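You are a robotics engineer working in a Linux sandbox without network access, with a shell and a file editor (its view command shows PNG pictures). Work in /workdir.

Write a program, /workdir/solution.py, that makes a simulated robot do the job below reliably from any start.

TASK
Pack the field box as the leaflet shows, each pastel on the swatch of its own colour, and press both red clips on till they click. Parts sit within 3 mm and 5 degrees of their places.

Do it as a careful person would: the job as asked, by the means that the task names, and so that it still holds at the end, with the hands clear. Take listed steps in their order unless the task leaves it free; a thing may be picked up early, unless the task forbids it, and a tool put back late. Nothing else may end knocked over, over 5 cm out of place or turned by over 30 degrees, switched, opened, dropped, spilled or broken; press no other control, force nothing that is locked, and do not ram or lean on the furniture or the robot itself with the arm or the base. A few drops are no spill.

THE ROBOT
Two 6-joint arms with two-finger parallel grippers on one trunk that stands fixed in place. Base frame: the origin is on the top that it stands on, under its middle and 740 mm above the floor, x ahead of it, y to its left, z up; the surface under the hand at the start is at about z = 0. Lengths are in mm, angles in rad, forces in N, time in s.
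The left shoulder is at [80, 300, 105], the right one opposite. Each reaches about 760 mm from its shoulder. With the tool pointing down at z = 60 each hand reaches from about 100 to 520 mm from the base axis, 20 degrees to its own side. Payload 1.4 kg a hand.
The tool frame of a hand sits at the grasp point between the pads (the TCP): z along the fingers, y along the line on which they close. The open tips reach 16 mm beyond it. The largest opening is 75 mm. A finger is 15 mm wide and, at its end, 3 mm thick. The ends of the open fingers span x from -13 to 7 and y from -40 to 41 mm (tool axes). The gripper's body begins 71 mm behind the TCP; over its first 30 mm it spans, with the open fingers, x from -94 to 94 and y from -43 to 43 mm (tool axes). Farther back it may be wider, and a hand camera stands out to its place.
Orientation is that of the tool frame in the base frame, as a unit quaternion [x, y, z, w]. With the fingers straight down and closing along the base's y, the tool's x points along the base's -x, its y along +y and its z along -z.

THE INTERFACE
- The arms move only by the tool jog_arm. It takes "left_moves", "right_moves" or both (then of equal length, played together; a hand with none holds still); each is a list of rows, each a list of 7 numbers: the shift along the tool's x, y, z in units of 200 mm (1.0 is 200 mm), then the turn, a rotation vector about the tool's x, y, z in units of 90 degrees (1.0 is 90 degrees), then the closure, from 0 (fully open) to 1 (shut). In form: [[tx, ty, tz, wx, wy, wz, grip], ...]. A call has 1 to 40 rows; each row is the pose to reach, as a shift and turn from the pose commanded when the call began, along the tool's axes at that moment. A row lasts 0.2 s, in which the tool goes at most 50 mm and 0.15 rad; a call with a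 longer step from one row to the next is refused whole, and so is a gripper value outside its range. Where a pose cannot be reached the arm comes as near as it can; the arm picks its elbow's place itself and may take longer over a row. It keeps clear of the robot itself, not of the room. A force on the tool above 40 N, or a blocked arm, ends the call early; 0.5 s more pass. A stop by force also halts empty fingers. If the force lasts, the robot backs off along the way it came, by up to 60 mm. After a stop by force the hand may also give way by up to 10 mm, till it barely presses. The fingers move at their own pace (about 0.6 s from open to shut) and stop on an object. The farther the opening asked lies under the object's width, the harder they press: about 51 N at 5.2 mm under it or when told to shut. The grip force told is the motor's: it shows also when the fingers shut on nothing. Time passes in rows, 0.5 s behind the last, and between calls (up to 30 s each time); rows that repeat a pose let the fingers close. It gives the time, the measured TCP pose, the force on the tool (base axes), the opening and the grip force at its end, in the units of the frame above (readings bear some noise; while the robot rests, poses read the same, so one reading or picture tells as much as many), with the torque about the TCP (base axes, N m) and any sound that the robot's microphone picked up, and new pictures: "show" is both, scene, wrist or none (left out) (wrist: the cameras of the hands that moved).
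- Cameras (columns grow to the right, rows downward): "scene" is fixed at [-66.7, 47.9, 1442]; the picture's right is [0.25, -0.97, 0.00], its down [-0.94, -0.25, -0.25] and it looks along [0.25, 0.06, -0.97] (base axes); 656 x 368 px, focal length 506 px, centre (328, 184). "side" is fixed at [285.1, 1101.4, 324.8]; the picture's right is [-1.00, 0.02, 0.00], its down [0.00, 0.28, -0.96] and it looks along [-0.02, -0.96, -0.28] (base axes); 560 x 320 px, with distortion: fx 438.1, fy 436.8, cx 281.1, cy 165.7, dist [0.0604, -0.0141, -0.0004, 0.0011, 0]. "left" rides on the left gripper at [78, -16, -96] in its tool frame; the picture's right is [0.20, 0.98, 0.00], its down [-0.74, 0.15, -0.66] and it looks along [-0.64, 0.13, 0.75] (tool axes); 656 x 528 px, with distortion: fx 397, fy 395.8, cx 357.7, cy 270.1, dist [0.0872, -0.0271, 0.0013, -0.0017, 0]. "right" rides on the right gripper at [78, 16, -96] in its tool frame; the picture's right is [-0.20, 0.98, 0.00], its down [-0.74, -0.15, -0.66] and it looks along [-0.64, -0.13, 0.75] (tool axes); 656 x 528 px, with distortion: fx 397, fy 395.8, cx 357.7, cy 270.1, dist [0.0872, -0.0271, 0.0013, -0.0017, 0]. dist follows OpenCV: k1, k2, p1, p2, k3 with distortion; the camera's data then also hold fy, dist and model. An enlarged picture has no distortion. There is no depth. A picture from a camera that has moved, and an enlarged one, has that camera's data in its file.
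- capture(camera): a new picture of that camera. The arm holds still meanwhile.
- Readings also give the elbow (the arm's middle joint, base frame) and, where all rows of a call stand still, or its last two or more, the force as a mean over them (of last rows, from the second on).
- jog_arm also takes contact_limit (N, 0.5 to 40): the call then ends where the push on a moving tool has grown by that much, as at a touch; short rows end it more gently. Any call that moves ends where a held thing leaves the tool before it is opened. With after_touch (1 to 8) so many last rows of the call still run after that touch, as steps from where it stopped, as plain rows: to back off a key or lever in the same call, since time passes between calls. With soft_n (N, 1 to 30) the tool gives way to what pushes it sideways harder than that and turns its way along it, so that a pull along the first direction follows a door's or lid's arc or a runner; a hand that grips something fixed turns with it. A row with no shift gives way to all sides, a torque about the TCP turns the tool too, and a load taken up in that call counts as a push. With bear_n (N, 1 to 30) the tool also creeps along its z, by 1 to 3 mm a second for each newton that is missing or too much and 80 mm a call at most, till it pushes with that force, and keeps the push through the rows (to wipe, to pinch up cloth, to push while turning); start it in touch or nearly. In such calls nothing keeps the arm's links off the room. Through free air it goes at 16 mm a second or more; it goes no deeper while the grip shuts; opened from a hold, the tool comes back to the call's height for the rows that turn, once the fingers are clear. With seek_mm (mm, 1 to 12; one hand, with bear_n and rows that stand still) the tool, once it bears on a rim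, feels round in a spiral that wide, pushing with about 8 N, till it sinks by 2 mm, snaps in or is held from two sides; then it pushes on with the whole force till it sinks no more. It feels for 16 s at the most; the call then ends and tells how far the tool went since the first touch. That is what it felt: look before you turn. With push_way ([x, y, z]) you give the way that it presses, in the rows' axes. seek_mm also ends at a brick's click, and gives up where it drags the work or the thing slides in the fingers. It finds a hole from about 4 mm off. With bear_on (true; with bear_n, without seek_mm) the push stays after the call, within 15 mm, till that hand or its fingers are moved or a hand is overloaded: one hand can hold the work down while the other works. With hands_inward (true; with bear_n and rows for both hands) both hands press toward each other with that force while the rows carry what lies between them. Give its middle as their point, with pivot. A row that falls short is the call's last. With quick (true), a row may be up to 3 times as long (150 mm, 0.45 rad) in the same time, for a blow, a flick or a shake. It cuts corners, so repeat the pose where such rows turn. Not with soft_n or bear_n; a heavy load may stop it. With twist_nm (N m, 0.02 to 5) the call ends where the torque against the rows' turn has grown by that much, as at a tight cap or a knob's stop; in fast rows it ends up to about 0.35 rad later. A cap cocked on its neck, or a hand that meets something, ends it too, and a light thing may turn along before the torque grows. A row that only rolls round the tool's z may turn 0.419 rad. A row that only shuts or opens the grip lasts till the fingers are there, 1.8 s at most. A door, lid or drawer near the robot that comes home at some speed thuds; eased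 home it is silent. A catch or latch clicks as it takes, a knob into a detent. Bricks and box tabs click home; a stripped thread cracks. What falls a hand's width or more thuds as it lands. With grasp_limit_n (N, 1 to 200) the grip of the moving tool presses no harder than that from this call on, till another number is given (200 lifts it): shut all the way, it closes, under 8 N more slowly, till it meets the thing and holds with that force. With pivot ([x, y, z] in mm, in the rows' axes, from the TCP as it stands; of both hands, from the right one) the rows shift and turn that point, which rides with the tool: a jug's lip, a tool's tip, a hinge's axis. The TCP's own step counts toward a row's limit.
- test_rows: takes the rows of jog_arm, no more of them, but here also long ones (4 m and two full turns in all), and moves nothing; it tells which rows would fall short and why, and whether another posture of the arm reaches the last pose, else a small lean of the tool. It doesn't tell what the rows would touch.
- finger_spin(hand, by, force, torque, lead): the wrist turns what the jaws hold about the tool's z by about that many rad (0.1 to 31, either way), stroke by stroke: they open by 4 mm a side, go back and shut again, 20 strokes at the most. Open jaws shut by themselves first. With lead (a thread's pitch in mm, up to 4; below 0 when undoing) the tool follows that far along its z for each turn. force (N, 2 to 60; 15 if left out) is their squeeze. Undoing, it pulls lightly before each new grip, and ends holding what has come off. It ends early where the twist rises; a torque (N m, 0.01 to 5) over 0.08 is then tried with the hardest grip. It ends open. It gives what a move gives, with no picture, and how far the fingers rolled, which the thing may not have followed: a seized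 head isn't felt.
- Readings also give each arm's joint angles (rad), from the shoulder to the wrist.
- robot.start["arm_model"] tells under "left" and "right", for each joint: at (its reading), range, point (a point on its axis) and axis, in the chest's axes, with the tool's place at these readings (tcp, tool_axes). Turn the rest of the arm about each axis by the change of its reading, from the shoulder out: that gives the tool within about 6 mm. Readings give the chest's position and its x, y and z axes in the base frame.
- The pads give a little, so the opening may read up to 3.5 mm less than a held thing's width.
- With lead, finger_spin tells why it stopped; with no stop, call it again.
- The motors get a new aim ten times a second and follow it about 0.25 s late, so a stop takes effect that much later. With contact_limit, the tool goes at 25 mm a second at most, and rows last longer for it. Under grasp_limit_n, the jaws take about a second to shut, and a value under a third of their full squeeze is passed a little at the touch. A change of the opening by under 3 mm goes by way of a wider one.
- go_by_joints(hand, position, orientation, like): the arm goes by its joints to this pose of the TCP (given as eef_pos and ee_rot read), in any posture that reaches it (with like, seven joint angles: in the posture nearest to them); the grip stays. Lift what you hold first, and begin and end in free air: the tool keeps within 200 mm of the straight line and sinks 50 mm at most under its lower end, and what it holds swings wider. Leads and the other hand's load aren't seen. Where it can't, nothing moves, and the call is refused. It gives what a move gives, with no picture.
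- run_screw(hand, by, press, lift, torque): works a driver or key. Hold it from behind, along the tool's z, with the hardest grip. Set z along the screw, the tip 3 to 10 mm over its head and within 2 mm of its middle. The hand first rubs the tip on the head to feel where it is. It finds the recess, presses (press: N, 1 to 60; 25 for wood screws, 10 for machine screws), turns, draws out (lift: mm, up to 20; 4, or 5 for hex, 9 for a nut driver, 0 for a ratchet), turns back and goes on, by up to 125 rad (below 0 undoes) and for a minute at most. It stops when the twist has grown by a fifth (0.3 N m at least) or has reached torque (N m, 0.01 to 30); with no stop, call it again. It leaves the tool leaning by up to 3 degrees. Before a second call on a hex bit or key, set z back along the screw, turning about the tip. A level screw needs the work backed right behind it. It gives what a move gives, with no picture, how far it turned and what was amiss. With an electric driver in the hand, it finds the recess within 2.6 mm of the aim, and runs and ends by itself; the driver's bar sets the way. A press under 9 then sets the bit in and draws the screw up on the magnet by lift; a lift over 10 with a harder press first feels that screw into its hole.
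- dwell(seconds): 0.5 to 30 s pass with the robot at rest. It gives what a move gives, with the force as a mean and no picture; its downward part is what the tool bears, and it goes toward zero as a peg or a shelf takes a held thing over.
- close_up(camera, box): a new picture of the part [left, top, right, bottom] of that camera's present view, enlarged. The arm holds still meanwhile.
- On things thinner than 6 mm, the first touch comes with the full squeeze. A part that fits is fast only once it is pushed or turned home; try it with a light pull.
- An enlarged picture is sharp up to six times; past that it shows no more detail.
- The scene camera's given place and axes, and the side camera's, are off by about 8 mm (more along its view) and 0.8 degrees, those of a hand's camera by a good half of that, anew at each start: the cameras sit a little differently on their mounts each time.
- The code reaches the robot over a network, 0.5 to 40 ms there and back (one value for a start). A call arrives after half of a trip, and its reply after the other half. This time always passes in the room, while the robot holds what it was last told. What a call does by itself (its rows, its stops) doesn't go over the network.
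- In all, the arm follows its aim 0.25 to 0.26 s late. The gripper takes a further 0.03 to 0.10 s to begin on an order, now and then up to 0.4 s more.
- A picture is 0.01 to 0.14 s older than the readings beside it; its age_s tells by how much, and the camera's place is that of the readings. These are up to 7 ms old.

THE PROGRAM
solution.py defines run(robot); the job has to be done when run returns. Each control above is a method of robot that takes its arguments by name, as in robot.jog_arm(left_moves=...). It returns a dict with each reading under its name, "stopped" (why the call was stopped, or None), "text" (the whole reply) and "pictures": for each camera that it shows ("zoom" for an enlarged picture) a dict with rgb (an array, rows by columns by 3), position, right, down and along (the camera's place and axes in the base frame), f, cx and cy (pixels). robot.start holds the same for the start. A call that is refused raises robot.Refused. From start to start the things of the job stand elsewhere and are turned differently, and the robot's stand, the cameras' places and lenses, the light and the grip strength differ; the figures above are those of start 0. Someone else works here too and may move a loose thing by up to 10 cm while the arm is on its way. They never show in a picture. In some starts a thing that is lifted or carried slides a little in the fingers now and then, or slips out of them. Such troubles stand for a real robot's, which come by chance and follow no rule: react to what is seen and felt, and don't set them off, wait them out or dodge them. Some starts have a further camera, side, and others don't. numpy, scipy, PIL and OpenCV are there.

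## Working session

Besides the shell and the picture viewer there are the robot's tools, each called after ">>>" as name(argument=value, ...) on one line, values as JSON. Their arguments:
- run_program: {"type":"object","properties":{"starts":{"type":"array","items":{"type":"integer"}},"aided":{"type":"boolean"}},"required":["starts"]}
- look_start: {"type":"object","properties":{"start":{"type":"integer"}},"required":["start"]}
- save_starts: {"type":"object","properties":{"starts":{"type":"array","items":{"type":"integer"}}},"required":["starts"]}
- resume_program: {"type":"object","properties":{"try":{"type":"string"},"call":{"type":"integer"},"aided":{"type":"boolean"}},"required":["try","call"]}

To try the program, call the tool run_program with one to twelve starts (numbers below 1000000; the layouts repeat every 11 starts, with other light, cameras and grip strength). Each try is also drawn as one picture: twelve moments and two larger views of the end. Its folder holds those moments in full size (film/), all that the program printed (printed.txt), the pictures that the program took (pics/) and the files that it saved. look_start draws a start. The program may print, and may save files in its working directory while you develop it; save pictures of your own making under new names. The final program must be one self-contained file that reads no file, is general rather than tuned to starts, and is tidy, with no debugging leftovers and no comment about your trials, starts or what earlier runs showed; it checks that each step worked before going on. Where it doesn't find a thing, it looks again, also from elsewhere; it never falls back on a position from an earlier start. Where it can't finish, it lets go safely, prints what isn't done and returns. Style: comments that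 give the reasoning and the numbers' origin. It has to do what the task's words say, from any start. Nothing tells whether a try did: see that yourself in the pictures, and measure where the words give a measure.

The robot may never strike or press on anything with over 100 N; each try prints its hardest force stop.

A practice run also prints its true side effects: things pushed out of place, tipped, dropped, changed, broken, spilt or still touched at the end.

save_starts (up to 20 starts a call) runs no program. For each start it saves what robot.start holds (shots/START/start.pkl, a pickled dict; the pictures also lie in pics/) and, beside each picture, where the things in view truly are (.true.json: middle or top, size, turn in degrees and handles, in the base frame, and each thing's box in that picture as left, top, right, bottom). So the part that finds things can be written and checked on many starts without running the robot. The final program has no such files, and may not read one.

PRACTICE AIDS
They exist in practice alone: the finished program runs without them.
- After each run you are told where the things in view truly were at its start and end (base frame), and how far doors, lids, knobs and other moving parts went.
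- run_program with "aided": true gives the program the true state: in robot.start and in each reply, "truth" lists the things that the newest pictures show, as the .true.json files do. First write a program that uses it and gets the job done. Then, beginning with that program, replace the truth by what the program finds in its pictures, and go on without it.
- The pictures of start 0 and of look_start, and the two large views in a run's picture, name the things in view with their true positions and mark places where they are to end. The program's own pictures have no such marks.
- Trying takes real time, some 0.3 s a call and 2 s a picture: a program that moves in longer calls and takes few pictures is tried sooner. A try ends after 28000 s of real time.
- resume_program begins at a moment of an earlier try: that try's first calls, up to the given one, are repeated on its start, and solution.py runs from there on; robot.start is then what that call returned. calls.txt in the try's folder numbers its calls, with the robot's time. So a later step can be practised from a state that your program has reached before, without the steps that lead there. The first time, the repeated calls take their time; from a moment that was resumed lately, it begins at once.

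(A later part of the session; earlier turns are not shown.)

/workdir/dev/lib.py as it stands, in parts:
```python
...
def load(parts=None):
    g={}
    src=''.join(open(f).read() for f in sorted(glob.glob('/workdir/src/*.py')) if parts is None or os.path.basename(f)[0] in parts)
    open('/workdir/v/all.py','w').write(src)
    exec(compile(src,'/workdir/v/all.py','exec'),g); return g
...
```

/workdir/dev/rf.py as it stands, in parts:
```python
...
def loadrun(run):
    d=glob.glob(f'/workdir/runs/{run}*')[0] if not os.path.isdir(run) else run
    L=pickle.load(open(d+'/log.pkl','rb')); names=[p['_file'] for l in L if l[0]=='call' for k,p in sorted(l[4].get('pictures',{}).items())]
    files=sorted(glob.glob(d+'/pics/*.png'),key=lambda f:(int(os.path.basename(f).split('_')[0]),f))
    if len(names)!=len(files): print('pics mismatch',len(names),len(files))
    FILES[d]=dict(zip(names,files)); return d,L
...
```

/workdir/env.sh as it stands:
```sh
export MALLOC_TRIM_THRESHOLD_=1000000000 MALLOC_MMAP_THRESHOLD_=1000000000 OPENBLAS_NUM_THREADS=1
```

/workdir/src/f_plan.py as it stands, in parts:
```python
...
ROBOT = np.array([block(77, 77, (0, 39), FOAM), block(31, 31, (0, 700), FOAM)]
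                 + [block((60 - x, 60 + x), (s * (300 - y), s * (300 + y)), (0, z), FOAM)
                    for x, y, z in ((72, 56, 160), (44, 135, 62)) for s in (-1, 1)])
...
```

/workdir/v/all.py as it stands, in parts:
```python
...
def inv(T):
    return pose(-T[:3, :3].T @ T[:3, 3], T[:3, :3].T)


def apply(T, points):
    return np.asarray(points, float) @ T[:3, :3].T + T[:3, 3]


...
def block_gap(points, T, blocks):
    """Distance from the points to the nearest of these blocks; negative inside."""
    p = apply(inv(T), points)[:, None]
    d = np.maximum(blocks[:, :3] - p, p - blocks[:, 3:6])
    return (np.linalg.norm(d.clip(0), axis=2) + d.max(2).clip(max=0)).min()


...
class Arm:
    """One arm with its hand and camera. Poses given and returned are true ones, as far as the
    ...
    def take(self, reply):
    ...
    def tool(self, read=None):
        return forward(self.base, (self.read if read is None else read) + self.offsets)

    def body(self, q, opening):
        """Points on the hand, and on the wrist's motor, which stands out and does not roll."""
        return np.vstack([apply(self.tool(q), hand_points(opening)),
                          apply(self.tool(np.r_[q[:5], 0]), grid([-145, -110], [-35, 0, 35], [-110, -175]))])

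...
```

View /workdir/v/r.png

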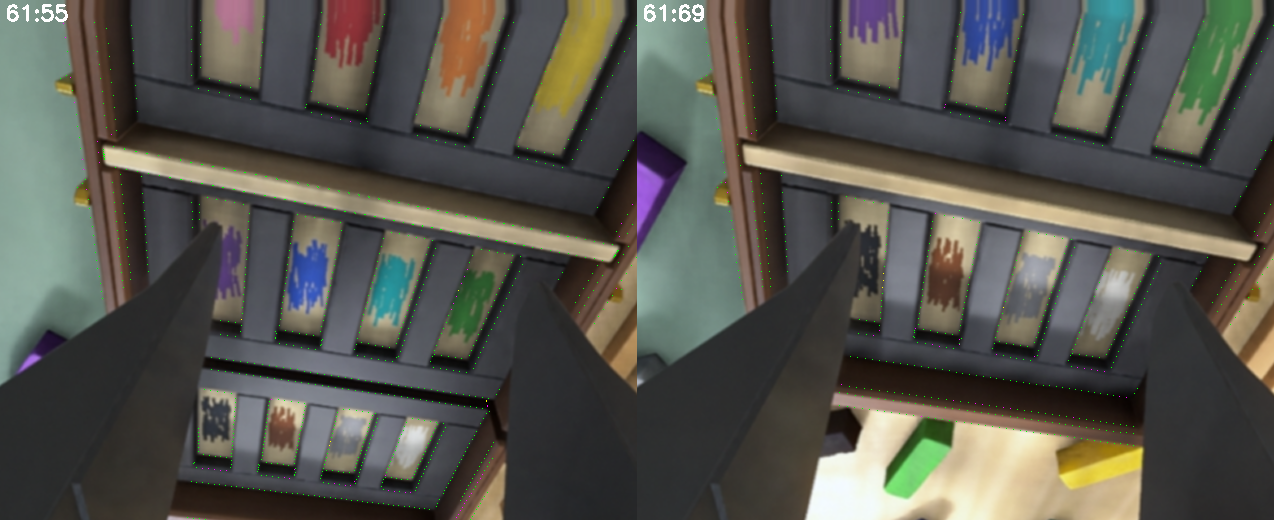

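```bash
cd /workdir/dev; . ../env.sh; grep -c "" /dev/null; cat > t78.py <<'E'
from rs import *
for d in sorted(glob.glob('/workdir/runs/0[23]*')):
    try: L=pickle.load(open(d+'/log.pkl','rb'))
    except Exception: continue
    for l in L:
        if l[0]=='call' and any(w in l[4].get('text','') for w in ('leant','knock','struck','touch')):
            t=l[4]['text']; print(d[-11:],l[1],[s for s in t.split('\n') if any(w in s for w in ('leant','knock','struck','touch'))])
d,L=loadrun('031_start63'); S=[l for l in L if l[0]=='state'][-1][2]
class R: start=L[0][4]
a=Arm(R,'right'); a.offsets=np.array(S['arms'][1][0]); print(np.degrees(a.offsets))
for n in (180,192,194,197):
    a.take([l for l in L if l[0]=='call' and l[1]==n][0][4]); P=a.body(a.read,25)
    gaps=[block_gap(p[None],np.eye(4),ROBOT[1:2]) for p in P]; k=np.argmin(gaps)
    print(n,a.read,'gap %.1f'%gaps[k],P[k],'tool',apply(inv(a.tool(np.r_[a.read[:5],0])),P[k]))
    if n==180:
        for sw in np.arange(1.2,2.4,.1): print('   %.1f %.1f'%(sw,block_gap(a.body(np.r_[sw,a.read[1:]],25),np.eye(4),ROBOT[1:2])),end='')
        print()
E
python3 t78.py; ls ../runs/031_start63/film | head -20
```

```text
0
026_start43 258 ['the right forearm leant on something, up to 27 N']
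026_start43 259 ['the right forearm leant on something, up to 22 N']
026_start43 270 ['the right forearm leant on something, up to 30 N']
026_start43 271 ['the right forearm leant on something, up to 24 N']
031_start52 204 ['the right forearm leant on something, up to 13 N']
031_start52 216 ['the right forearm leant on something, up to 7 N']
031_start63 180 ['the right forearm leant on something, up to 10 N']
031_start63 192 ['the right forearm leant on something, up to 8 N']
031_start63 204 ['the right forearm leant on something, up to 23 N']
031_start74 206 ['the right forearm leant on something, up to 13 N']
031_start74 207 ['the right forearm leant on something, up to 8 N']
031_start74 222 ['the right forearm leant on something, up to 10 N']
031_start74 223 ['the right forearm leant on something, up to 5 N']
[ 2.08  1.02 -1.07 -1.01 -1.26 -0.53]
180 [ 1.85 -0.17  2.24  1.35 -0.23  0.73] gap -25.8 [ -5.2    0.22 221.18] tool [-145.  -35. -175.]
   1.2 82.7   1.3 56.7   1.4 29.8   1.5 2.8   1.6 -25.8   1.7 -22.2   1.8 -19.6   1.9 -18.6   2.0 -4.6   2.1 23.0   2.2 47.8   2.3 72.5
192 [ 2.23 -0.16  2.24  1.32 -0.23  0.73] gap 53.6 [-69.1  -68.74 167.55] tool [-110.  -35. -110.]
194 [ 2.21 -0.04  2.37  1.07 -0.22  0.75] gap 49.5 [-70.4  -60.97 109.88] tool [-110.  -35. -110.]
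197 [ 2.04 -0.14  2.19  1.35 -0.22  0.76] gap 11.2 [-27.96 -42.22 176.  ] tool [-110.  -35. -110.]
00_0s.png
01_62s.png
02_112s.png
03_174s.png
04_249s.png
05_397s.png
06_548s.png
07_709s.png
08_838s.png
09_1041s.png
10_1165s.png
11_1375s.png
```

View /workdir/runs/031_start63/film.png

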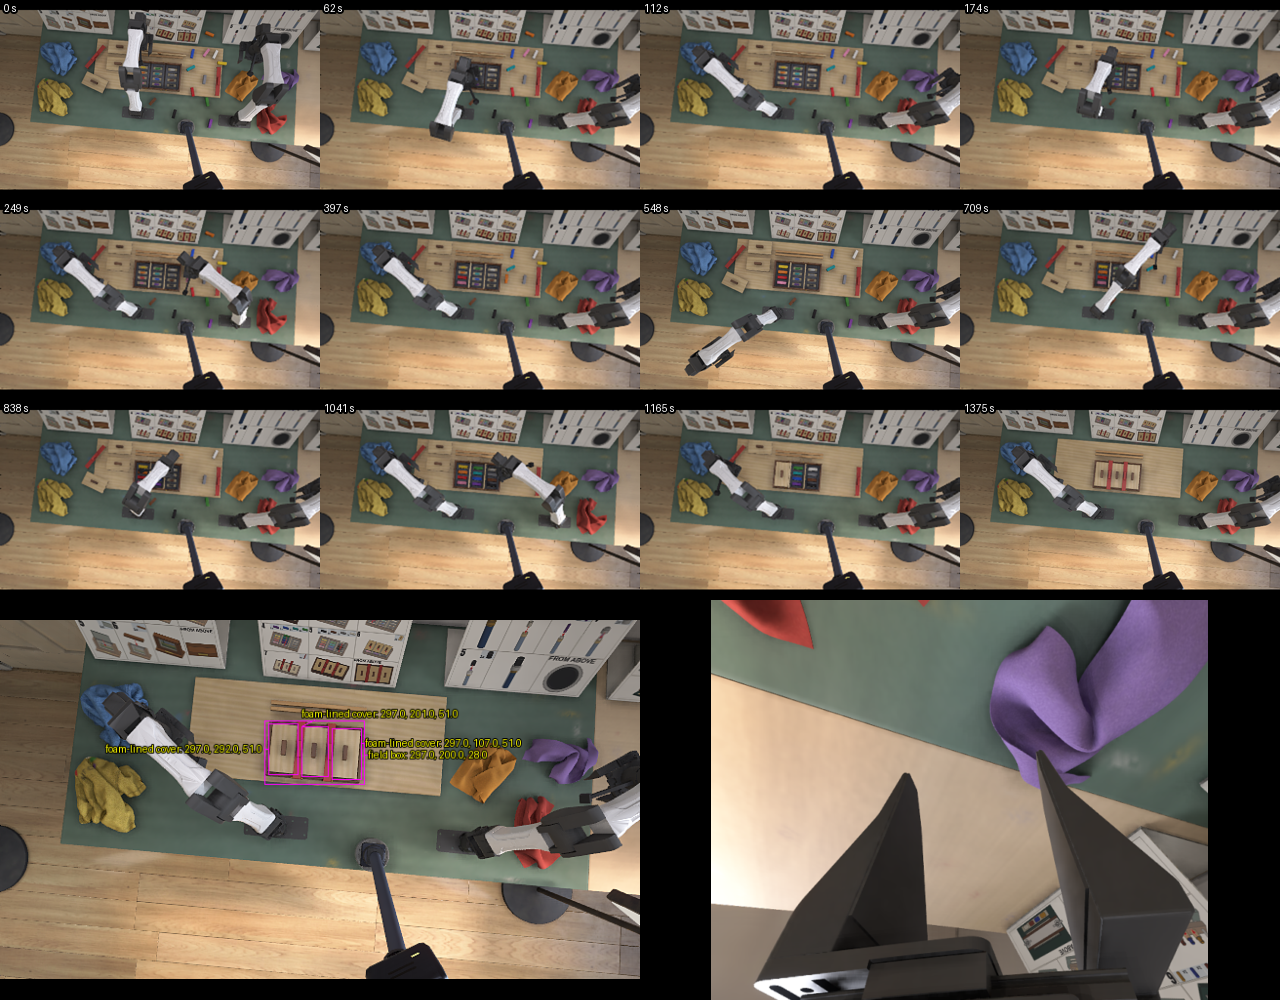

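```bash
cd /workdir/dev; . ../env.sh; cat > t79.py <<'E'
from rs import *
def wristpts(a,q):
    T=a.tool(np.r_[q[:4],0,0]); return apply(T,[(-44,0,-166.3-74),(-44,0,-166.3)])
for run,ns in (('031_start63',(180,192,194,197,204)),('026_start43',(258,259,270,271)),('031_start74',(205,206,207,222,223)),('030_start52',(181,186)),('031_start52',(204,216))):
    d,L=loadrun(run); S=[l for l in L if l[0]=='state'][-1][2]
    class R: start=L[0][4]
    a=Arm(R,'right'); a.offsets=np.array(S['arms'][1][0])
    for n in ns:
        l=[l for l in L if l[0]=='call' and l[1]==n][0]
        if 'right_joint angles' not in l[4]: continue
        a.take(l[4]); W=wristpts(a,a.read)
        print(run,n,a.read,'pitch joint',W[0].round(),'dist %.0f'%np.hypot(*W[0,:2]),'radius %.0f'%np.hypot(*(W[0]-a.base)[:2]),'tilt joint radius %.0f'%np.hypot(*(W[1]-a.base)[:2]),'gap %.0f'%block_gap(a.body(a.read,25),np.eye(4),ROBOT[1:2]))
print('--- closest end poses without a lean')
rows=[]
for d in sorted(glob.glob('/workdir/runs/03*')):
    L=pickle.load(open(d+'/log.pkl','rb')); S=[l for l in L if l[0]=='state'][-1][2]
    class R: start=L[0][4]
    for k,nm in enumerate(('left','right')):
        a=Arm(R,nm); a.offsets=np.array(S['arms'][k][0]); best=None
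        for l in L:
            if l[0]=='call' and nm+'_moves' in l[3] and nm+'_joint angles' in l[4]:
                a.take(l[4])
                if a.read[0]*a.side<-.87:
                    W=wristpts(a,a.read); r=(np.hypot(*W[0,:2]),block_gap(a.body(a.read,25),np.eye(4),ROBOT[1:2]),d[-11:],nm,l[1],a.read,a.tool()[:3,3].round())
                    if best is None or r[1]<best[1]: best=r
        if best: rows.append(best)
for r in sorted(rows,key=lambda r:r[1])[:14]: print('%.0f gap %.0f'%r[:2],*r[2:])
a=Arm(R,'right')
for q in ([-.3,1.9,1.45],[-.45,1.95,1.45],[-.4,1.85,1.45],[-.3,1.8,1.45],[-.5,2.0,1.4]):
    for roll in (0,1,2):
        qq=np.r_[1.77,q,0,roll]; P=a.body(qq,75)
        print(q,roll,'tcp r %.0f z %.0f'%(np.hypot(*(a.tool(qq)[:3,3]-a.base)[:2]),a.tool(qq)[2,3]),'wrist r %.0f'%np.hypot(*(wristpts(a,qq)[0]-a.base)[:2]),'post %.0f'%min(block_gap(a.body(np.r_[s,qq[1:]],75),np.eye(4),ROBOT[1:2]) for s in np.arange(1.2,2.3,.1)),'shoulder %.0f'%block_gap(P,np.eye(4),ROBOT[2:]))
E
python3 t79.py
```

```text
031_start63 180 [ 1.85 -0.17  2.24  1.35 -0.23  0.73] pitch joint [-12. -89. 302.] dist 90 radius 223 tilt joint radius 204 gap -26
031_start63 192 [ 2.23 -0.16  2.24  1.32 -0.23  0.73] pitch joint [ -85. -128.  300.] dist 153 radius 225 tilt joint radius 208 gap 54
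031_start63 194 [ 2.21 -0.04  2.37  1.07 -0.22  0.75] pitch joint [ -88. -119.  242.] dist 148 radius 234 tilt joint radius 216 gap 50
031_start63 197 [ 2.04 -0.14  2.19  1.35 -0.22  0.76] pitch joint [-54. -97. 308.] dist 111 radius 233 tilt joint radius 215 gap 11
031_start63 204 [ 0.09  0.    1.85  1.39 -0.12  0.43] pitch joint [ 334. -263.  358.] dist 425 radius 277 tilt joint radius 271 gap 322
026_start43 258 [-1.81  0.24  1.5   1.34  0.07  0.36] pitch joint [ -20. -628.  375.] dist 628 radius 337 tilt joint radius 340 gap 462
026_start43 259 [-1.79  0.24  1.5   1.34  0.08  0.36] pitch joint [ -16. -629.  375.] dist 629 radius 337 tilt joint radius 340 gap 463
026_start43 270 [-1.81  0.23  1.5   1.33  0.08  0.35] pitch joint [ -20. -626.  377.] dist 626 radius 335 tilt joint radius 340 gap 463
026_start43 271 [-1.79  0.23  1.51  1.32  0.09  0.35] pitch joint [ -16. -627.  377.] dist 627 radius 336 tilt joint radius 340 gap 465
031_start74 205 [ 1.21 -0.15  2.23  1.33 -0.21  0.74] pitch joint [131. -84. 301.] dist 156 radius 227 tilt joint radius 209 gap 77
031_start74 206 [ 1.78 -0.16  2.23  1.36 -0.21  0.74] pitch joint [  3. -82. 301.] dist 83 radius 225 tilt joint radius 205 gap -17
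031_start74 207 [ 1.77 -0.16  2.23  1.36 -0.22  0.74] pitch joint [  4. -82. 301.] dist 82 radius 225 tilt joint radius 205 gap -18
031_start74 222 [ 1.78 -0.17  2.23  1.35 -0.22  0.74] pitch joint [  3. -83. 303.] dist 83 radius 224 tilt joint radius 205 gap -16
031_start74 223 [ 1.77 -0.17  2.23  1.36 -0.22  0.74] pitch joint [  4. -83. 303.] dist 83 radius 224 tilt joint radius 205 gap -17
030_start52 181 [ 2.23 -0.17  2.24  1.33 -0.24  0.71] pitch joint [ -84. -132.  300.] dist 157 radius 221 tilt joint radius 204 gap 56
030_start52 186 [ 2.04 -0.14  2.18  1.36 -0.22  0.74] pitch joint [-54. -99. 309.] dist 113 radius 231 tilt joint radius 214 gap 12
031_start52 204 [ 2.23 -0.17  2.25  1.32 -0.23  0.72] pitch joint [ -84. -131.  299.] dist 155 radius 222 tilt joint radius 205 gap 54
031_start52 216 [ 0.09 -0.01  1.85  1.4  -0.12  0.42] pitch joint [ 332. -262.  358.] dist 423 radius 274 tilt joint radius 268 gap 319
--- closest end poses without a lean
90 gap -26 031_start63 right 180 [ 1.85 -0.17  2.24  1.35 -0.23  0.73] [  84. -153.   90.]
82 gap -18 031_start74 right 209 [ 1.77 -0.16  2.23  1.36 -0.22  0.74] [  94. -155.   89.]
182 gap -4 030_start51 left 248 [-1.23  0.42  1.74  1.1  -0.12  0.84] [113. -12.  28.]
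150 gap -3 031_start60 left 117 [-1.51 -0.41  2.28  1.07 -0.11  0.21] [ 49. 124.  89.]
152 gap 3 030_start48 right 83 [ 1.45 -0.36  2.28  0.84  0.31  0.84] [ 72. -69.  86.]
122 gap 3 031_start49 left 120 [-1.47 -0.17  2.4   0.93 -0.22 -0.03] [ 47. 135.  26.]
183 gap 5 030_start49 left 72 [-1.44  0.74  1.2   1.22 -0.01  0.61] [  89. -111.   30.]
112 gap 9 031_start52 right 209 [ 2.03 -0.15  2.19  1.35 -0.22  0.75] [  51. -140.   93.]
113 gap 10 030_start52 right 417 [ 2.04 -0.14  2.17  1.35 -0.22  0.73] [  46. -136.   94.]
137 gap 10 030_start55 right 107 [ 1.54 -0.29  2.44  0.96 -0.21 -1.67] [  56. -120.   25.]
183 gap 10 031_start57 right 339 [ 1.25  0.39  1.66  1.05  0.03 -1.42] [132.  57.  42.]
107 gap 11 030_start53 left 292 [-1.43  0.07  2.16  0.91  0.02 -0.42] [110.  69.  26.]
179 gap 12 031_start46 left 348 [-1.12  0.04  2.08  1.02 -0.03  1.  ] [131.  60.  48.]
180 gap 12 030_start50 left 326 [-1.19  0.21  2.    1.    0.    1.69] [140.   2.  26.]
[-0.3, 1.9, 1.45] 0 tcp r 167 z 167 wrist r 189 post -27 shoulder 78
[-0.3, 1.9, 1.45] 1 tcp r 191 z 169 wrist r 189 post -27 shoulder 87
[-0.3, 1.9, 1.45] 2 tcp r 232 z 172 wrist r 189 post -27 shoulder 90
[-0.45, 1.95, 1.45] 0 tcp r 148 z 176 wrist r 145 post 1 shoulder 75
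[-0.45, 1.95, 1.45] 1 tcp r 172 z 179 wrist r 145 post 1 shoulder 71
[-0.45, 1.95, 1.45] 2 tcp r 213 z 187 wrist r 145 post -7 shoulder 76
[-0.4, 1.85, 1.45] 0 tcp r 168 z 193 wrist r 153 post -12 shoulder 89
[-0.4, 1.85, 1.45] 1 tcp r 191 z 198 wrist r 153 post -12 shoulder 96
[-0.4, 1.85, 1.45] 2 tcp r 232 z 208 wrist r 153 post -19 shoulder 100
[-0.3, 1.8, 1.45] 0 tcp r 185 z 190 wrist r 182 post -25 shoulder 92
[-0.3, 1.8, 1.45] 1 tcp r 208 z 194 wrist r 182 post -25 shoulder 110
[-0.3, 1.8, 1.45] 2 tcp r 249 z 202 wrist r 182 post -30 shoulder 112
[-0.5, 2.0, 1.4] 0 tcp r 148 z 170 wrist r 134 post 6 shoulder 65
[-0.5, 2.0, 1.4] 1 tcp r 172 z 175 wrist r 134 post 6 shoulder 67
[-0.5, 2.0, 1.4] 2 tcp r 213 z 185 wrist r 134 post -3 shoulder 70
```

```bash
cd /workdir; ls; wc -l src/*; cat build.sh; cat src/e_arm.py
```

```text
__pycache__
build.sh
dev
env.sh
mont.py
pics
runs
shots
solution.py
src
start0
v
    86 src/a_geom.py
   165 src/b_kit.py
   254 src/c_fit.py
   322 src/d_find.py
   295 src/e_arm.py
   162 src/f_plan.py
   163 src/g_job.py
   476 src/h_work.py
  1923 total
#!/bin/bash
# build.sh [python line]  -> dev build ; build.sh final -> clean build
cd /workdir
if [ "$1" = final ]; then cat src/*.py > solution.py; else (cat src/*.py dev/hook.py; echo "$1") > solution.py; fi
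python3 -m py_compile solution.py && wc -l solution.py
# ---------------------------------------------------------------- the arms
# Joints are counted alike for both arms: swing about the base's z, three pitch joints, the
# wrist's sideways tilt and its roll. The lengths and ranges are those of the robot's arm_model.

UPPER, FORE, WRIST, HAND = 264, (245, 0, 60), 74, (-44, 0, -166.3)
LOWEST = np.array([-2.55, -1.5, 0.07, -1.5, -1.5, -2.03])
HIGHEST = np.array([2.55, 2.02, 3.02, 1.515, 1.5, 2.03])


def forward(base, q):
    """The tool's pose at these joint angles."""
    T = pose(base, rot([0, 0, q[0]])) @ pose((20, 0, 0), rot([0, q[1], 0]))
    T = T @ pose((0, 0, UPPER), rot([0, q[2] - np.pi / 2, 0])) @ pose(FORE, rot([0, q[3] - np.pi / 2, 0]))
    return T @ pose((0, 0, -WRIST), rot([q[4], 0, 0]) @ rot([0, 0, q[5]])) @ pose(HAND) @ DOWN


def inverse(base, T):
    """The joint angles for a tool pose, elbow up and whatever their ranges; None if too far."""
    wrist = T @ DOWN @ pose(-np.array(HAND))
    x, y, z = wrist[:3, 3] - base
    swing = np.arctan2(y, x)
    M = rot([0, 0, -swing]) @ wrist[:3, :3]
    pitch = np.arctan2(M[0, 2], M[2, 2])
    out, up = np.hypot(x, y) - 20 + WRIST * np.sin(pitch), z + WRIST * np.cos(pitch)
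    fore, span = np.linalg.norm(FORE), np.hypot(out, up)
    bend = (UPPER ** 2 + fore ** 2 - span ** 2) / (2 * UPPER * fore)
    if abs(bend) > 0.92:        # a straighter elbow gains 10 mm of reach and loses the aim
        return None
    shoulder = np.arctan2(out, up) - np.arccos((UPPER ** 2 + span ** 2 - fore ** 2) / (2 * UPPER * span))
    elbow = np.pi - np.arccos(bend) + np.arctan2(FORE[2], FORE[0])
    return np.array([swing, shoulder, elbow, pitch - shoulder - elbow + np.pi,
                     np.arcsin(np.clip(-M[1, 2], -1, 1)), np.arctan2(M[1, 0], M[1, 1])])


def between(A, B, step):
    """Poses on the straight way from A to B, B included, at most `step` mm or 0.1 rad apart."""
    d = gap(A, B)
    count = int(max(np.linalg.norm(d[:3]) / step, np.linalg.norm(d[3:]) / 0.1)) + 1
    return [A @ nudge(d * k / count) for k in range(1, count + 1)]


def finger_edges(view, T, opening):
    """The outline of both fingers, for the tool at T."""
    eye = apply(inv(T), view.T[:3, 3])
    points, along, outward = [], [], []
    for side in (-1, 1):
        outline, middle = finger(FINGER, side, opening), finger((-3, 3, -8), side, opening)
        for a, b in [*zip(outline[:2], outline[1:3]), *zip(outline[4:], outline[5:])]:
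            count = int(np.linalg.norm(b - a) / 1.5)
            for p in np.linspace(a, b, count + 2)[1:-1]:
                normal = unit(np.cross(b - a, eye - p))
                points.append(p)
                along.append(unit(b - a))
                outward.append(normal * np.sign(normal @ (p - middle)))
    inner = np.tile(np.array(FINGER_GREY, float), (len(points), 1))
    return Edges(view, T, np.array(points), np.array(along), np.array(outward), inner, inner * np.nan)


class Arm:
    """One arm with its hand and camera. Poses given and returned are true ones, as far as the
    calibration knows: the true joint angles are the readings plus `offsets`."""

    # Friction stops each joint about this much short of its aim. Aims that swing to both sides
    # by a little more leave it on the mark instead. The signs keep the swing mostly level.
    FRICTION = np.array([0.004, 0.008, -0.008, 0.005, 0.004, 0.005])

    def __init__(self, robot, name):
        self.robot, self.name = robot, name
        self.side = 1 if name == 'left' else -1
        self.base = np.array([60, 300 * self.side, 105.0])
        self.offsets, self.gain = np.zeros(6), np.ones(3)
        self.clicked = False            # whether the clip that it last took has snapped and stayed on
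        self.clicks = 0                 # all snaps heard while it moved, less the pops
        self.take(robot.start)
        self.aim = self.read.copy()     # the readings last asked for
        self.sag = np.zeros(6)          # what has to be added to an aim for the arm to get there
        self.sent = None                # the angles last commanded, while they are known
        self.balks = 0                  # how often in a row the robot has balked at its own body
        self.closure = 0.0
        self.cruise = 100               # how high the hand and its load keep while getting about
        self.part, self.width = None, 0         # what it holds, and how wide that is
        self.taken, self.held = None, None      # its pose in the tool when taken, and at present
        self.box = None                 # where the box is by this arm's own measure
        self.mount = inv(forward(self.base, self.read)) @ camera_pose(robot.start['pictures'][name])

    def take(self, reply):
        q = reply[self.name + '_joint angles']
        self.read = np.array([-self.side * q[0], q[1], q[3], q[4],
                              self.side * (q[5] - np.pi / 2), self.side * q[6]])
        self.opening = reply[self.name + '_grip_width']
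        self.reply = reply
        snaps, pops = (str(reply.get('heard')).count(sound) for sound in ('snap', 'pop'))
        self.clicked = (self.clicked or snaps > 0) and not pops     # a clip pops as it comes loose
        self.clicks += snaps - pops

    def tool(self, read=None):
        return forward(self.base, (self.read if read is None else read) + self.offsets)

    def body(self, q, opening):
        """Points on the hand, and on the wrist's motor, which stands out and does not roll."""
        return np.vstack([apply(self.tool(q), hand_points(opening)),
                          apply(self.tool(np.r_[q[:5], 0]), grid([-145, -110], [-35, 0, 35], [-110, -175]))])

    def view(self):
        """The picture that came with the last reply."""
        view = View.of(self.reply['pictures'][self.name], self.tool() @ self.mount, self.gain)
        view.hide(self.tool(), hand_solids(self.opening))
        return view

    def joints(self, T, slack=0.0):
        """The readings that put the tool at T, or None where it cannot go."""
        q = inverse(self.base, T)
        if q is None:
            return None
        q -= self.offsets
        slack = slack * np.array([1, 1, 1, 0.3, 1, 1])
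        return q if (q > LOWEST + slack).all() and (q < HIGHEST - slack).all() else None

    def near(self, T):
        """The readings for T, with the fingers leaning outward as far as need be: the last pitch
        joint ends its range when a hand that points down is high or far out."""
        axis = unit(np.cross(T[:3, 3] - self.base, [0, 0, 1]))
        for angle in np.radians(np.arange(0, 60, 0.5)):
            q = inverse(self.base, pose(T[:3, 3], rot(axis * angle) @ T[:3, :3]))
            if q is not None and q[3] - self.offsets[3] < HIGHEST[3]:
                return (q - self.offsets).clip(LOWEST, HIGHEST)
        raise Setback(f'the {self.name} arm does not reach that far')

    def lifted(self, q):
        """These readings, raised till the hand and its load are at cruising height."""
        points = hand_points(40)
        if self.part:
            points = np.vstack([points, *apply(self.held, corners(self.part.blocks))])
        T = self.tool(q)
        for _ in range(4):
            low = self.cruise - apply(self.tool(q), points)[:, 2].min()
            if low > 2:
                T = pose((0, 0, low)) @ T
                q = self.near(T)
        return q

    def short_steps(self, a, b):
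        step = gap(forward(self.base, a), forward(self.base, b))
        if np.linalg.norm(step[:3]) < 47 and np.linalg.norm(step[3:]) < 0.14:
            return [b]
        return self.short_steps(a, (a + b) / 2) + self.short_steps((a + b) / 2, b)

    def rows(self, aims):
        start, rows, last = forward(self.base, self.sent), [], np.zeros(3)
        for q in aims:
            shift, spin = np.split(gap(start, forward(self.base, q)), 2)
            # Past half a turn the rotation vector must go on growing, not flip over.
            last = min(spin, spin - 2 * np.pi * unit(spin), key=lambda r: np.linalg.norm(r - last))
            rows.append([*map(float, shift / 200), *map(float, last * 2 / np.pi), float(self.closure)])
        return {self.name + '_moves': rows}

    def sync(self):
        """Rows count from the pose last commanded, which is not told at the start or after a
        stop. So command one outright: the present one."""
        self.aim, self.sent = self.read.copy(), (self.read + self.sag).clip(LOWEST, HIGHEST)
        T = forward(self.base, self.sent)
        try:
            self.take(self.robot.go_by_joints(hand=self.name, position=T[:3, 3].tolist(),
                                              orientation=Rotation.from_matrix(T[:3, :3]).as_quat().tolist()))
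        except self.robot.Refused:
            pass        # the command then lies within some mm of it, which settling takes up

    def send(self, aims, **options):
        self.take(self.robot.jog_arm(**self.rows(aims), **options))
        stopped, balked = self.reply['stopped'], 'out of reach' in self.reply['text']
        if stopped or balked:
            self.balks += balked
            self.sync()
            raise Setback(f'the {self.name} arm was stopped: {stopped or "out of reach"}')
        self.sent = aims[-1]
        if self.part and not self.holding():
            raise Setback(f'the {self.part.name} has left the fingers')

    def holding(self):
        """Whether the part is between the fingers; the pads give by up to 3.5 mm."""
        return self.opening > self.width - 4.5

    def drive(self, path, look=False):
        """Go through these readings."""
        aims = [self.sent]
        for q in path:
            aims += self.short_steps(aims[-1], (q + self.sag).clip(LOWEST - 0.01, HIGHEST + 0.01))
        for k in range(1, len(aims), 26):       # a call's turn stays under half a turn
            self.send(aims[k:k + 26], show='wrist' if look and k + 26 >= len(aims) else 'none')
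        self.aim = path[-1]

    def go(self, path, settle=False, look=False):
        """Drive through free air. To settle, as for a picture, is to end in the middle of the
        joints' play; what is then missing from the aim is sag."""
        goal, settle = path[-1], settle or look
        if settle:
            path = path + [goal + self.FRICTION * k for k in (1.5, -1.4, 1.2, -1, 0.7, -0.4, 0)]
        self.drive(path + [goal], look)
        if np.linalg.norm(gap(self.tool(), self.tool(goal))[:3]) > 25:
            self.sync()
            raise Setback(f'the {self.name} arm fell short of its aim')
        if settle:
            self.sag = (self.sag + 0.8 * (goal - self.read)).clip(-0.03, 0.03)

    def line(self, T, step=25, start=None):
        return [self.near(P) for P in between(self.tool(self.aim if start is None else start), T, step)]

    def way_out(self, q):
        """From these readings up to cruising height, then back to where a swing meets neither
        the leaflets (beyond 400 mm) nor the trunk (more than 50 degrees inward)."""
        T, top = self.tool(q), self.tool(self.lifted(q))
        path = [q] + self.line(pose(top[:3, 3], T[:3, :3]), start=q)
        back = (self.base - T[:3, 3]) * [1, 1, 0]
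        back *= max(1 - 400 / np.linalg.norm(back), 0)
        path += self.line(pose(back) @ top, 40, start=path[-1]) if back.any() else []
        if path[-1][0] * self.side < -0.87:
            path.append(np.r_[-0.87 * self.side, path[-1][1:]])
        return path

    def way_to(self, goal):
        """A path of readings that stays at cruising height between its ends."""
        shift = self.tool(goal)[:3, 3] - self.tool(self.aim)[:3, 3]
        if np.linalg.norm(shift[:2]) < 25 and abs(goal - self.aim)[[0, 4, 5]].max() < 0.3:
            return self.line(self.tool(goal))
        out, down = self.way_out(self.aim), self.way_out(goal)[::-1]
        count = int((abs(down[0] - out[-1]) / [0.09, 0.09, 0.09, 0.09, 0.12, 0.12]).max()) + 1
        return out[1:] + [self.lifted(q) for q in np.linspace(out[-1], down[0], count + 1)[1:-1]] + down

    def agrees(self, path, ends=()):
        """Ask the robot whether it gets through these readings without meeting itself."""
        path = path[::-(len(path) // 34 + 1)][::-1] + list(ends)        # 40 rows at the most
        rows = self.rows([(q + self.sag).clip(LOWEST, HIGHEST) for q in path])
        return 'fall short' not in self.robot.test_rows(**rows)['text']

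    def reaches(self, T, margin):
        """Whether it gets to T, and so many mm beside it."""
        beside = [self.near(pose(margin * shift) @ T) for shift in np.vstack([np.eye(3), -np.eye(3)])]
        return self.agrees(self.way_to(self.lifted(self.near(T))), beside)

    def edge_away(self):
        """After the robot has balked, take the least level step that clears the way out; a
        longer one each time it balks again. Toward the own shoulder is away from the trunk."""
        T = self.tool(self.aim)
        inward = unit((self.base - T[:3, 3]) * [1, 1, 0])
        steps = [(0, 0)] * (self.balks == 1) + [*grid([8, 16, 32][min(self.balks // 2, 2):], [0, 45, -45, 90, -90, 135, -135, 180])]
        for length, angle in steps:
            q = self.near(pose(length * turn(z=angle)[:3, :3] @ inward) @ T)
            if self.agrees(self.way_out(q)):
                return self.go([q])

    def travel(self, goal, **options):
        self.go(self.way_to(goal), **options)
        self.balks = 0

    def rest(self, swing=0.95):
        """Swing outward by this angle, clear of the other arm and of the scene camera's view."""
        goal = self.lifted(np.array([swing * self.side, 0.25, 1.35, 1.45, 0, 0]))
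        if abs(goal - self.aim)[:3].max() > 0.2:
            self.travel(goal)

    def rise(self):
        """Go straight up to cruising height."""
        self.go(self.line(pose(self.tool(self.lifted(self.aim))[:3, 3], self.tool(self.aim)[:3, :3])))

    def open_to(self, width):
        self.closure = max(1 - width / 75, 0)

    def grip(self, force=None):
        """Work the fingers alone: shut them with this force, or else bring them to `closure`.
        Only a row that leaves the tool where it is waits for them."""
        options = {}
        if force:
            self.closure, options = 1.0, {'grasp_limit_n': force}
        for count in range(4):
            before = self.opening
            self.send([self.sent], **options)
            if count and abs(self.opening - before) < 1:
                break

    def fit_mount(self, pictures):
        """Find where the camera sits on the hand, from the fingers' outline in pictures taken
        with the hand open. The mount is off mostly along the view, so start at three depths."""
        views = [View.of(p, np.eye(4)) for p in pictures]
        guess, doubt = inv(self.mount), spread(5, 4, 5, 0.5, 0.5, 0.5)

        def edges(view, T):
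            return finger_edges(view, T, 75)
        fits = [Fit([v], edges, pose((0, 0, depth)) @ guess, doubt, reach=6)
                for v in views[:2] for depth in (-10, 0, 10)]
        fit = Fit(views, edges, guess, doubt, start=max(fits, key=lambda f: f.support).T, reach=1.5)
        if fit.support > 0.5:
            self.mount = inv(fit.T)
        return fit.support > 0.5
```

```bash
cd /workdir; cat src/f_plan.py; cat dev/t79.py
```

```text
# ---------------------------------------------------------------- choosing grasps

TIP = np.array([-1, 0, 8])      # the middle of the fingertips' rounding, whose radius is 8
# What the robot keeps its hands away from, as test_rows tells: the trunk's foot and column,
# and each shoulder with its plate.
ROBOT = np.array([block(77, 77, (0, 39), FOAM), block(31, 31, (0, 700), FOAM)]
                 + [block((60 - x, 60 + x), (s * (300 - y), s * (300 + y)), (0, z), FOAM)
                    for x, y, z in ((72, 56, 160), (44, 135, 62)) for s in (-1, 1)])
REGRIP = 7                      # the cost of setting a part down and taking it anew


class Grasp:
    """A way to take a part. `held` is the part's pose in the tool frame once the pads have
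    squared it up; `reach` is the tool's pose in the part's frame just before they close."""

    def __init__(self, part, side, along, pitch, lean, twist, play):
        self.side, self.pitch, self.play = side, pitch, play
        self.width = 2 * part.hold[3 if side % 180 else 4]
        middle = pose((0, 0, part.tip + 8)) @ turn(z=side) @ DOWN @ pose((along, 0, 0))
        hand = turn(y=pitch) @ pose(-TIP)
        self.held, self.reach = inv(middle @ hand), middle @ turn(x=lean, z=twist) @ hand
        self.opening = min(self.width + 2 * play + 0.3 * (abs(lean) + abs(twist)), 75)
        self.cost = ((pitch / 12) ** 2 + (abs(lean) + abs(twist)) / 3 + 5 * (side % 180 != part.side)
                     + abs(along - part.along[0]) / 5 + 1.5 * (play < 7))


def grasps(part):
    """All ways to take a part, the plainest first. Only a pastel is light and short enough to
    be taken at a slant or askew."""
    if part.kind != 'pastel':
        options = grid(range(0, 360, 180 - part.side), part.along, [0, -10, 10, -20], [0], [0], [7, 4])
    else:
        pitches = [0, -10, 10, -20, 20, -30, 30, -38]
        options = np.vstack([grid([0, 180], part.along, pitches, [0], [0], [7, 4]),
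                             grid([90, 270], [0], pitches, [0], [0], [7, 4]),
                             grid([0, 180], [0, 12], pitches, [-18, -9, 0, 9, 18], [-20, -10, 0, 10, 20], [7])])
    return sorted((Grasp(part, *o) for o in np.unique(options, axis=0)), key=lambda g: g.cost)


def crowding(room):
    """The cost of having only so many mm of room; the map is good to about 2."""
    return 0.1 * max(8 - room, 0) ** 2 + 4 * max(2 - room, 0)


class Scene:
    """What is known of where things are, and what follows for the arms."""

    def __init__(self):
        self.parts = kit()
        self.grasps = {kind: grasps(p) for kind, p in {p.kind: p for p in self.parts}.items()}
        self.box, self.plan, self.racks = None, None, []

    def contents(self, kinds=KINDS):
        """The packed parts' blocks, in the box's frame."""
        return np.vstack([np.empty((0, 10))]
                         + [moved(p.blocks, p.seat) for p in self.parts if p.packed and p.kind in kinds])

    def box_in_colour(self):
        return np.vstack([BOX, self.contents()] + [moved(np.array([block(17, 6, (0, 0.1), swatch_colour(p))]), p.seat)
                                                   for p in self.parts if p.kind == 'pastel'])

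    def things(self, but=None, box=BOX_HULL):
        """Pose and blocks of all that stands about, but for one part."""
        return [(self.box, np.vstack([box, self.contents()]))] + [(T, RACK) for T in self.racks] + [
            (p.T, p.blocks) for p in self.parts if p.T is not None and p is not but]

    def over_box(self, part):
        """The corners of a loose part that lie within the box's outline, in the box's frame."""
        points = apply(inv(self.box) @ part.T, corners(part.blocks)[0])
        return points[(abs(points[:, :2]) < (144, 84)).all(1)]

    def in_box(self, part):
        return part.T is not None and (self.over_box(part)[:, 2] > FOAM_TOP).any()

    def pinned(self, part):
        """Whether the box rests on this part."""
        return part.T is not None and len(self.over_box(part)) > 0 and not self.in_box(part)

    def room(self, points, but=None):
        """How far these points keep from everything except the ground and one part."""
        middle = points.mean(0)
        span = np.linalg.norm(points - middle, axis=1).max()
        near = [(T, blocks) for T, blocks in self.things(but)
                if np.linalg.norm(T[:3, 3] - middle) < span + abs(blocks[:, :6]).max() * 1.3 + 40]
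        robot = block_gap(points, np.eye(4), ROBOT)     # nearly always clear at 8 mm, never at -22
        return min([self.plan.clutter_gap(points), max(robot, 0.4 * robot + 4.8)]
                   + [block_gap(points, T, blocks) for T, blocks in near])

    def hand_cost(self, arm, T, opening, part, rise=12):
        """The cost of bringing the hand to T from above; infinite where the arm cannot."""
        q, above = arm.joints(T, 0.06), arm.joints(pose((0, 0, rise)) @ T, 0.03)
        if q is None or above is None:
            return np.inf
        strain = max(3 - 25 * np.minimum(above - LOWEST, HIGHEST - above).min(), 0)
        points = arm.body(q, opening)
        sunk = max(min(part.T[2, 3] if part.T is not None else 9, BOARD_TOP) + 2 - points[:, 2].min(), 0)
        links = np.linspace(arm.base, T[:3, 3] + [0, 0, 200], 20)       # up to 45 mm to each side
        room = min(self.room(points, part), block_gap(links, np.eye(4), ROBOT[1:2]) - 42)
        return crowding(room) + 3 * sunk + strain if room > -4 else np.inf

    def seating(self, arm, part, held, width):
        """The cost of packing a part that is held so, and which way round to do it. Held at
        more of a slant, or the other way across, the camera judges it too poorly."""
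        if -held[2, 2] < np.cos(np.radians(16)) or (abs(held[0, 0]) > 0.5) == bool(part.side):
            return np.inf, None
        seats = part.seat, part.seat @ turn(z=180)
        costs = [self.hand_cost(arm, self.box @ s @ inv(held), width + 6, part, part.entry + 8) for s in seats]
        return min(costs), seats[np.argmin(costs)]

    def options(self, part, arms):
        """Each arm and grasp that can lift a part, cheapest first, worked out as they are asked for."""
        queue, order, onward = [], itertools.count(), {}
        for grasp in self.grasps[part.kind]:
            while queue and queue[0][0] <= grasp.cost:
                yield heapq.heappop(queue)[2:]
            for arm in arms:
                cost = grasp.cost + self.hand_cost(arm, part.T @ grasp.reach, grasp.opening, part)
                if cost < 80:
                    key = arm, grasp.held.tobytes()
                    if key not in onward:
                        seating = self.seating(arm, part, grasp.held, grasp.width)[0] / 3
                        onward[key] = seating if seating < REGRIP else REGRIP * (1 + part.regrips)
                    cost += onward[key] + part.shunned.get((arm, grasp.side), 0)
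                    heapq.heappush(queue, (cost, next(order), arm, grasp))
        yield from (option[2:] for option in sorted(queue))

    def lookout(self, arm, T, angles):
        """Readings at cruising height over T, with the hand turned by the handiest of these angles."""
        options = [arm.lifted(arm.near(T @ turn(z=angle) @ DOWN)) for angle in angles]
        return min(options, key=lambda q: crowding(self.room(arm.body(q, 75)))
                   + 5 * (abs(q[5]) > 2) + abs(q[5] - arm.aim[5]))

    def free_spot(self, arm, arms):
        """A pose on bare, even ground where this arm can set its part down and either arm can
        take it up for packing; failing that, where the part came from."""
        part, area = arm.part, footprint(arm.part.blocks, 7)
        takers = [(g.cost + self.seating(a, part, g.held, g.width)[0] / 3, a, g)
                  for g in self.grasps[part.kind][:30] for a in arms]
        takers = sorted(takers, key=lambda t: t[0])[:6]
        spots = grid(np.arange(130, 491, 15), np.arange(-260, 561, 15))
        detour = np.linalg.norm(spots - self.box[:2, 3], axis=1) + 0.3 * np.linalg.norm(spots - arm.tool()[:2, 3], axis=1)
        best = 45, part.origin
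        for rank, (x, y, yaw) in enumerate((*spot, yaw) for spot in spots[np.argsort(detour)] for yaw in range(0, 180, 30)):
            if rank / 300 > best[0]:
                break
            T = pose((x, y, 0)) @ turn(z=yaw)
            table, board = self.plan.ground_shares(apply(T, area))
            if max(table, board) < 0.97 or not self.plan.even(apply(T, area)):
                continue
            T[2, 3] = BOARD_TOP * (board > table)
            cost = rank / 300 + crowding(self.room(apply(T, area) + [0, 0, 12], part) - 3)
            if cost < best[0]:
                ways = T, T @ turn(z=180)
                costs = [self.hand_cost(arm, W @ inv(arm.held), arm.width + 12, part) for W in ways]
                cost, T = cost + min(costs), ways[np.argmin(costs)]
            if cost < best[0]:
                cost += min([2 * REGRIP] + [more - takers[0][0] + self.hand_cost(taker, T @ g.reach, g.opening, part)
                                            for more, taker, g in takers if more < np.inf])
                best = min(best, (cost, T), key=lambda b: b[0])
        return best[1]


from rs import *
def wristpts(a,q):
    T=a.tool(np.r_[q[:4],0,0]); return apply(T,[(-44,0,-166.3-74),(-44,0,-166.3)])
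for run,ns in (('031_start63',(180,192,194,197,204)),('026_start43',(258,259,270,271)),('031_start74',(205,206,207,222,223)),('030_start52',(181,186)),('031_start52',(204,216))):
    d,L=loadrun(run); S=[l for l in L if l[0]=='state'][-1][2]
    class R: start=L[0][4]
    a=Arm(R,'right'); a.offsets=np.array(S['arms'][1][0])
    for n in ns:
        l=[l for l in L if l[0]=='call' and l[1]==n][0]
        if 'right_joint angles' not in l[4]: continue
        a.take(l[4]); W=wristpts(a,a.read)
        print(run,n,a.read,'pitch joint',W[0].round(),'dist %.0f'%np.hypot(*W[0,:2]),'radius %.0f'%np.hypot(*(W[0]-a.base)[:2]),'tilt joint radius %.0f'%np.hypot(*(W[1]-a.base)[:2]),'gap %.0f'%block_gap(a.body(a.read,25),np.eye(4),ROBOT[1:2]))
print('--- closest end poses without a lean')
rows=[]
for d in sorted(glob.glob('/workdir/runs/03*')):
    L=pickle.load(open(d+'/log.pkl','rb')); S=[l for l in L if l[0]=='state'][-1][2]
    class R: start=L[0][4]
    for k,nm in enumerate(('left','right')):
        a=Arm(R,nm); a.offsets=np.array(S['arms'][k][0]); best=None
        for l in L:
            if l[0]=='call' and nm+'_moves' in l[3] and nm+'_joint angles' in l[4]:
                a.take(l[4])
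                if a.read[0]*a.side<-.87:
                    W=wristpts(a,a.read); r=(np.hypot(*W[0,:2]),block_gap(a.body(a.read,25),np.eye(4),ROBOT[1:2]),d[-11:],nm,l[1],a.read,a.tool()[:3,3].round())
                    if best is None or r[1]<best[1]: best=r
        if best: rows.append(best)
for r in sorted(rows,key=lambda r:r[1])[:14]: print('%.0f gap %.0f'%r[:2],*r[2:])
a=Arm(R,'right')
for q in ([-.3,1.9,1.45],[-.45,1.95,1.45],[-.4,1.85,1.45],[-.3,1.8,1.45],[-.5,2.0,1.4]):
    for roll in (0,1,2):
        qq=np.r_[1.77,q,0,roll]; P=a.body(qq,75)
        print(q,roll,'tcp r %.0f z %.0f'%(np.hypot(*(a.tool(qq)[:3,3]-a.base)[:2]),a.tool(qq)[2,3]),'wrist r %.0f'%np.hypot(*(wristpts(a,qq)[0]-a.base)[:2]),'post %.0f'%min(block_gap(a.body(np.r_[s,qq[1:]],75),np.eye(4),ROBOT[1:2]) for s in np.arange(1.2,2.3,.1)),'shoulder %.0f'%block_gap(P,np.eye(4),ROBOT[2:]))
```

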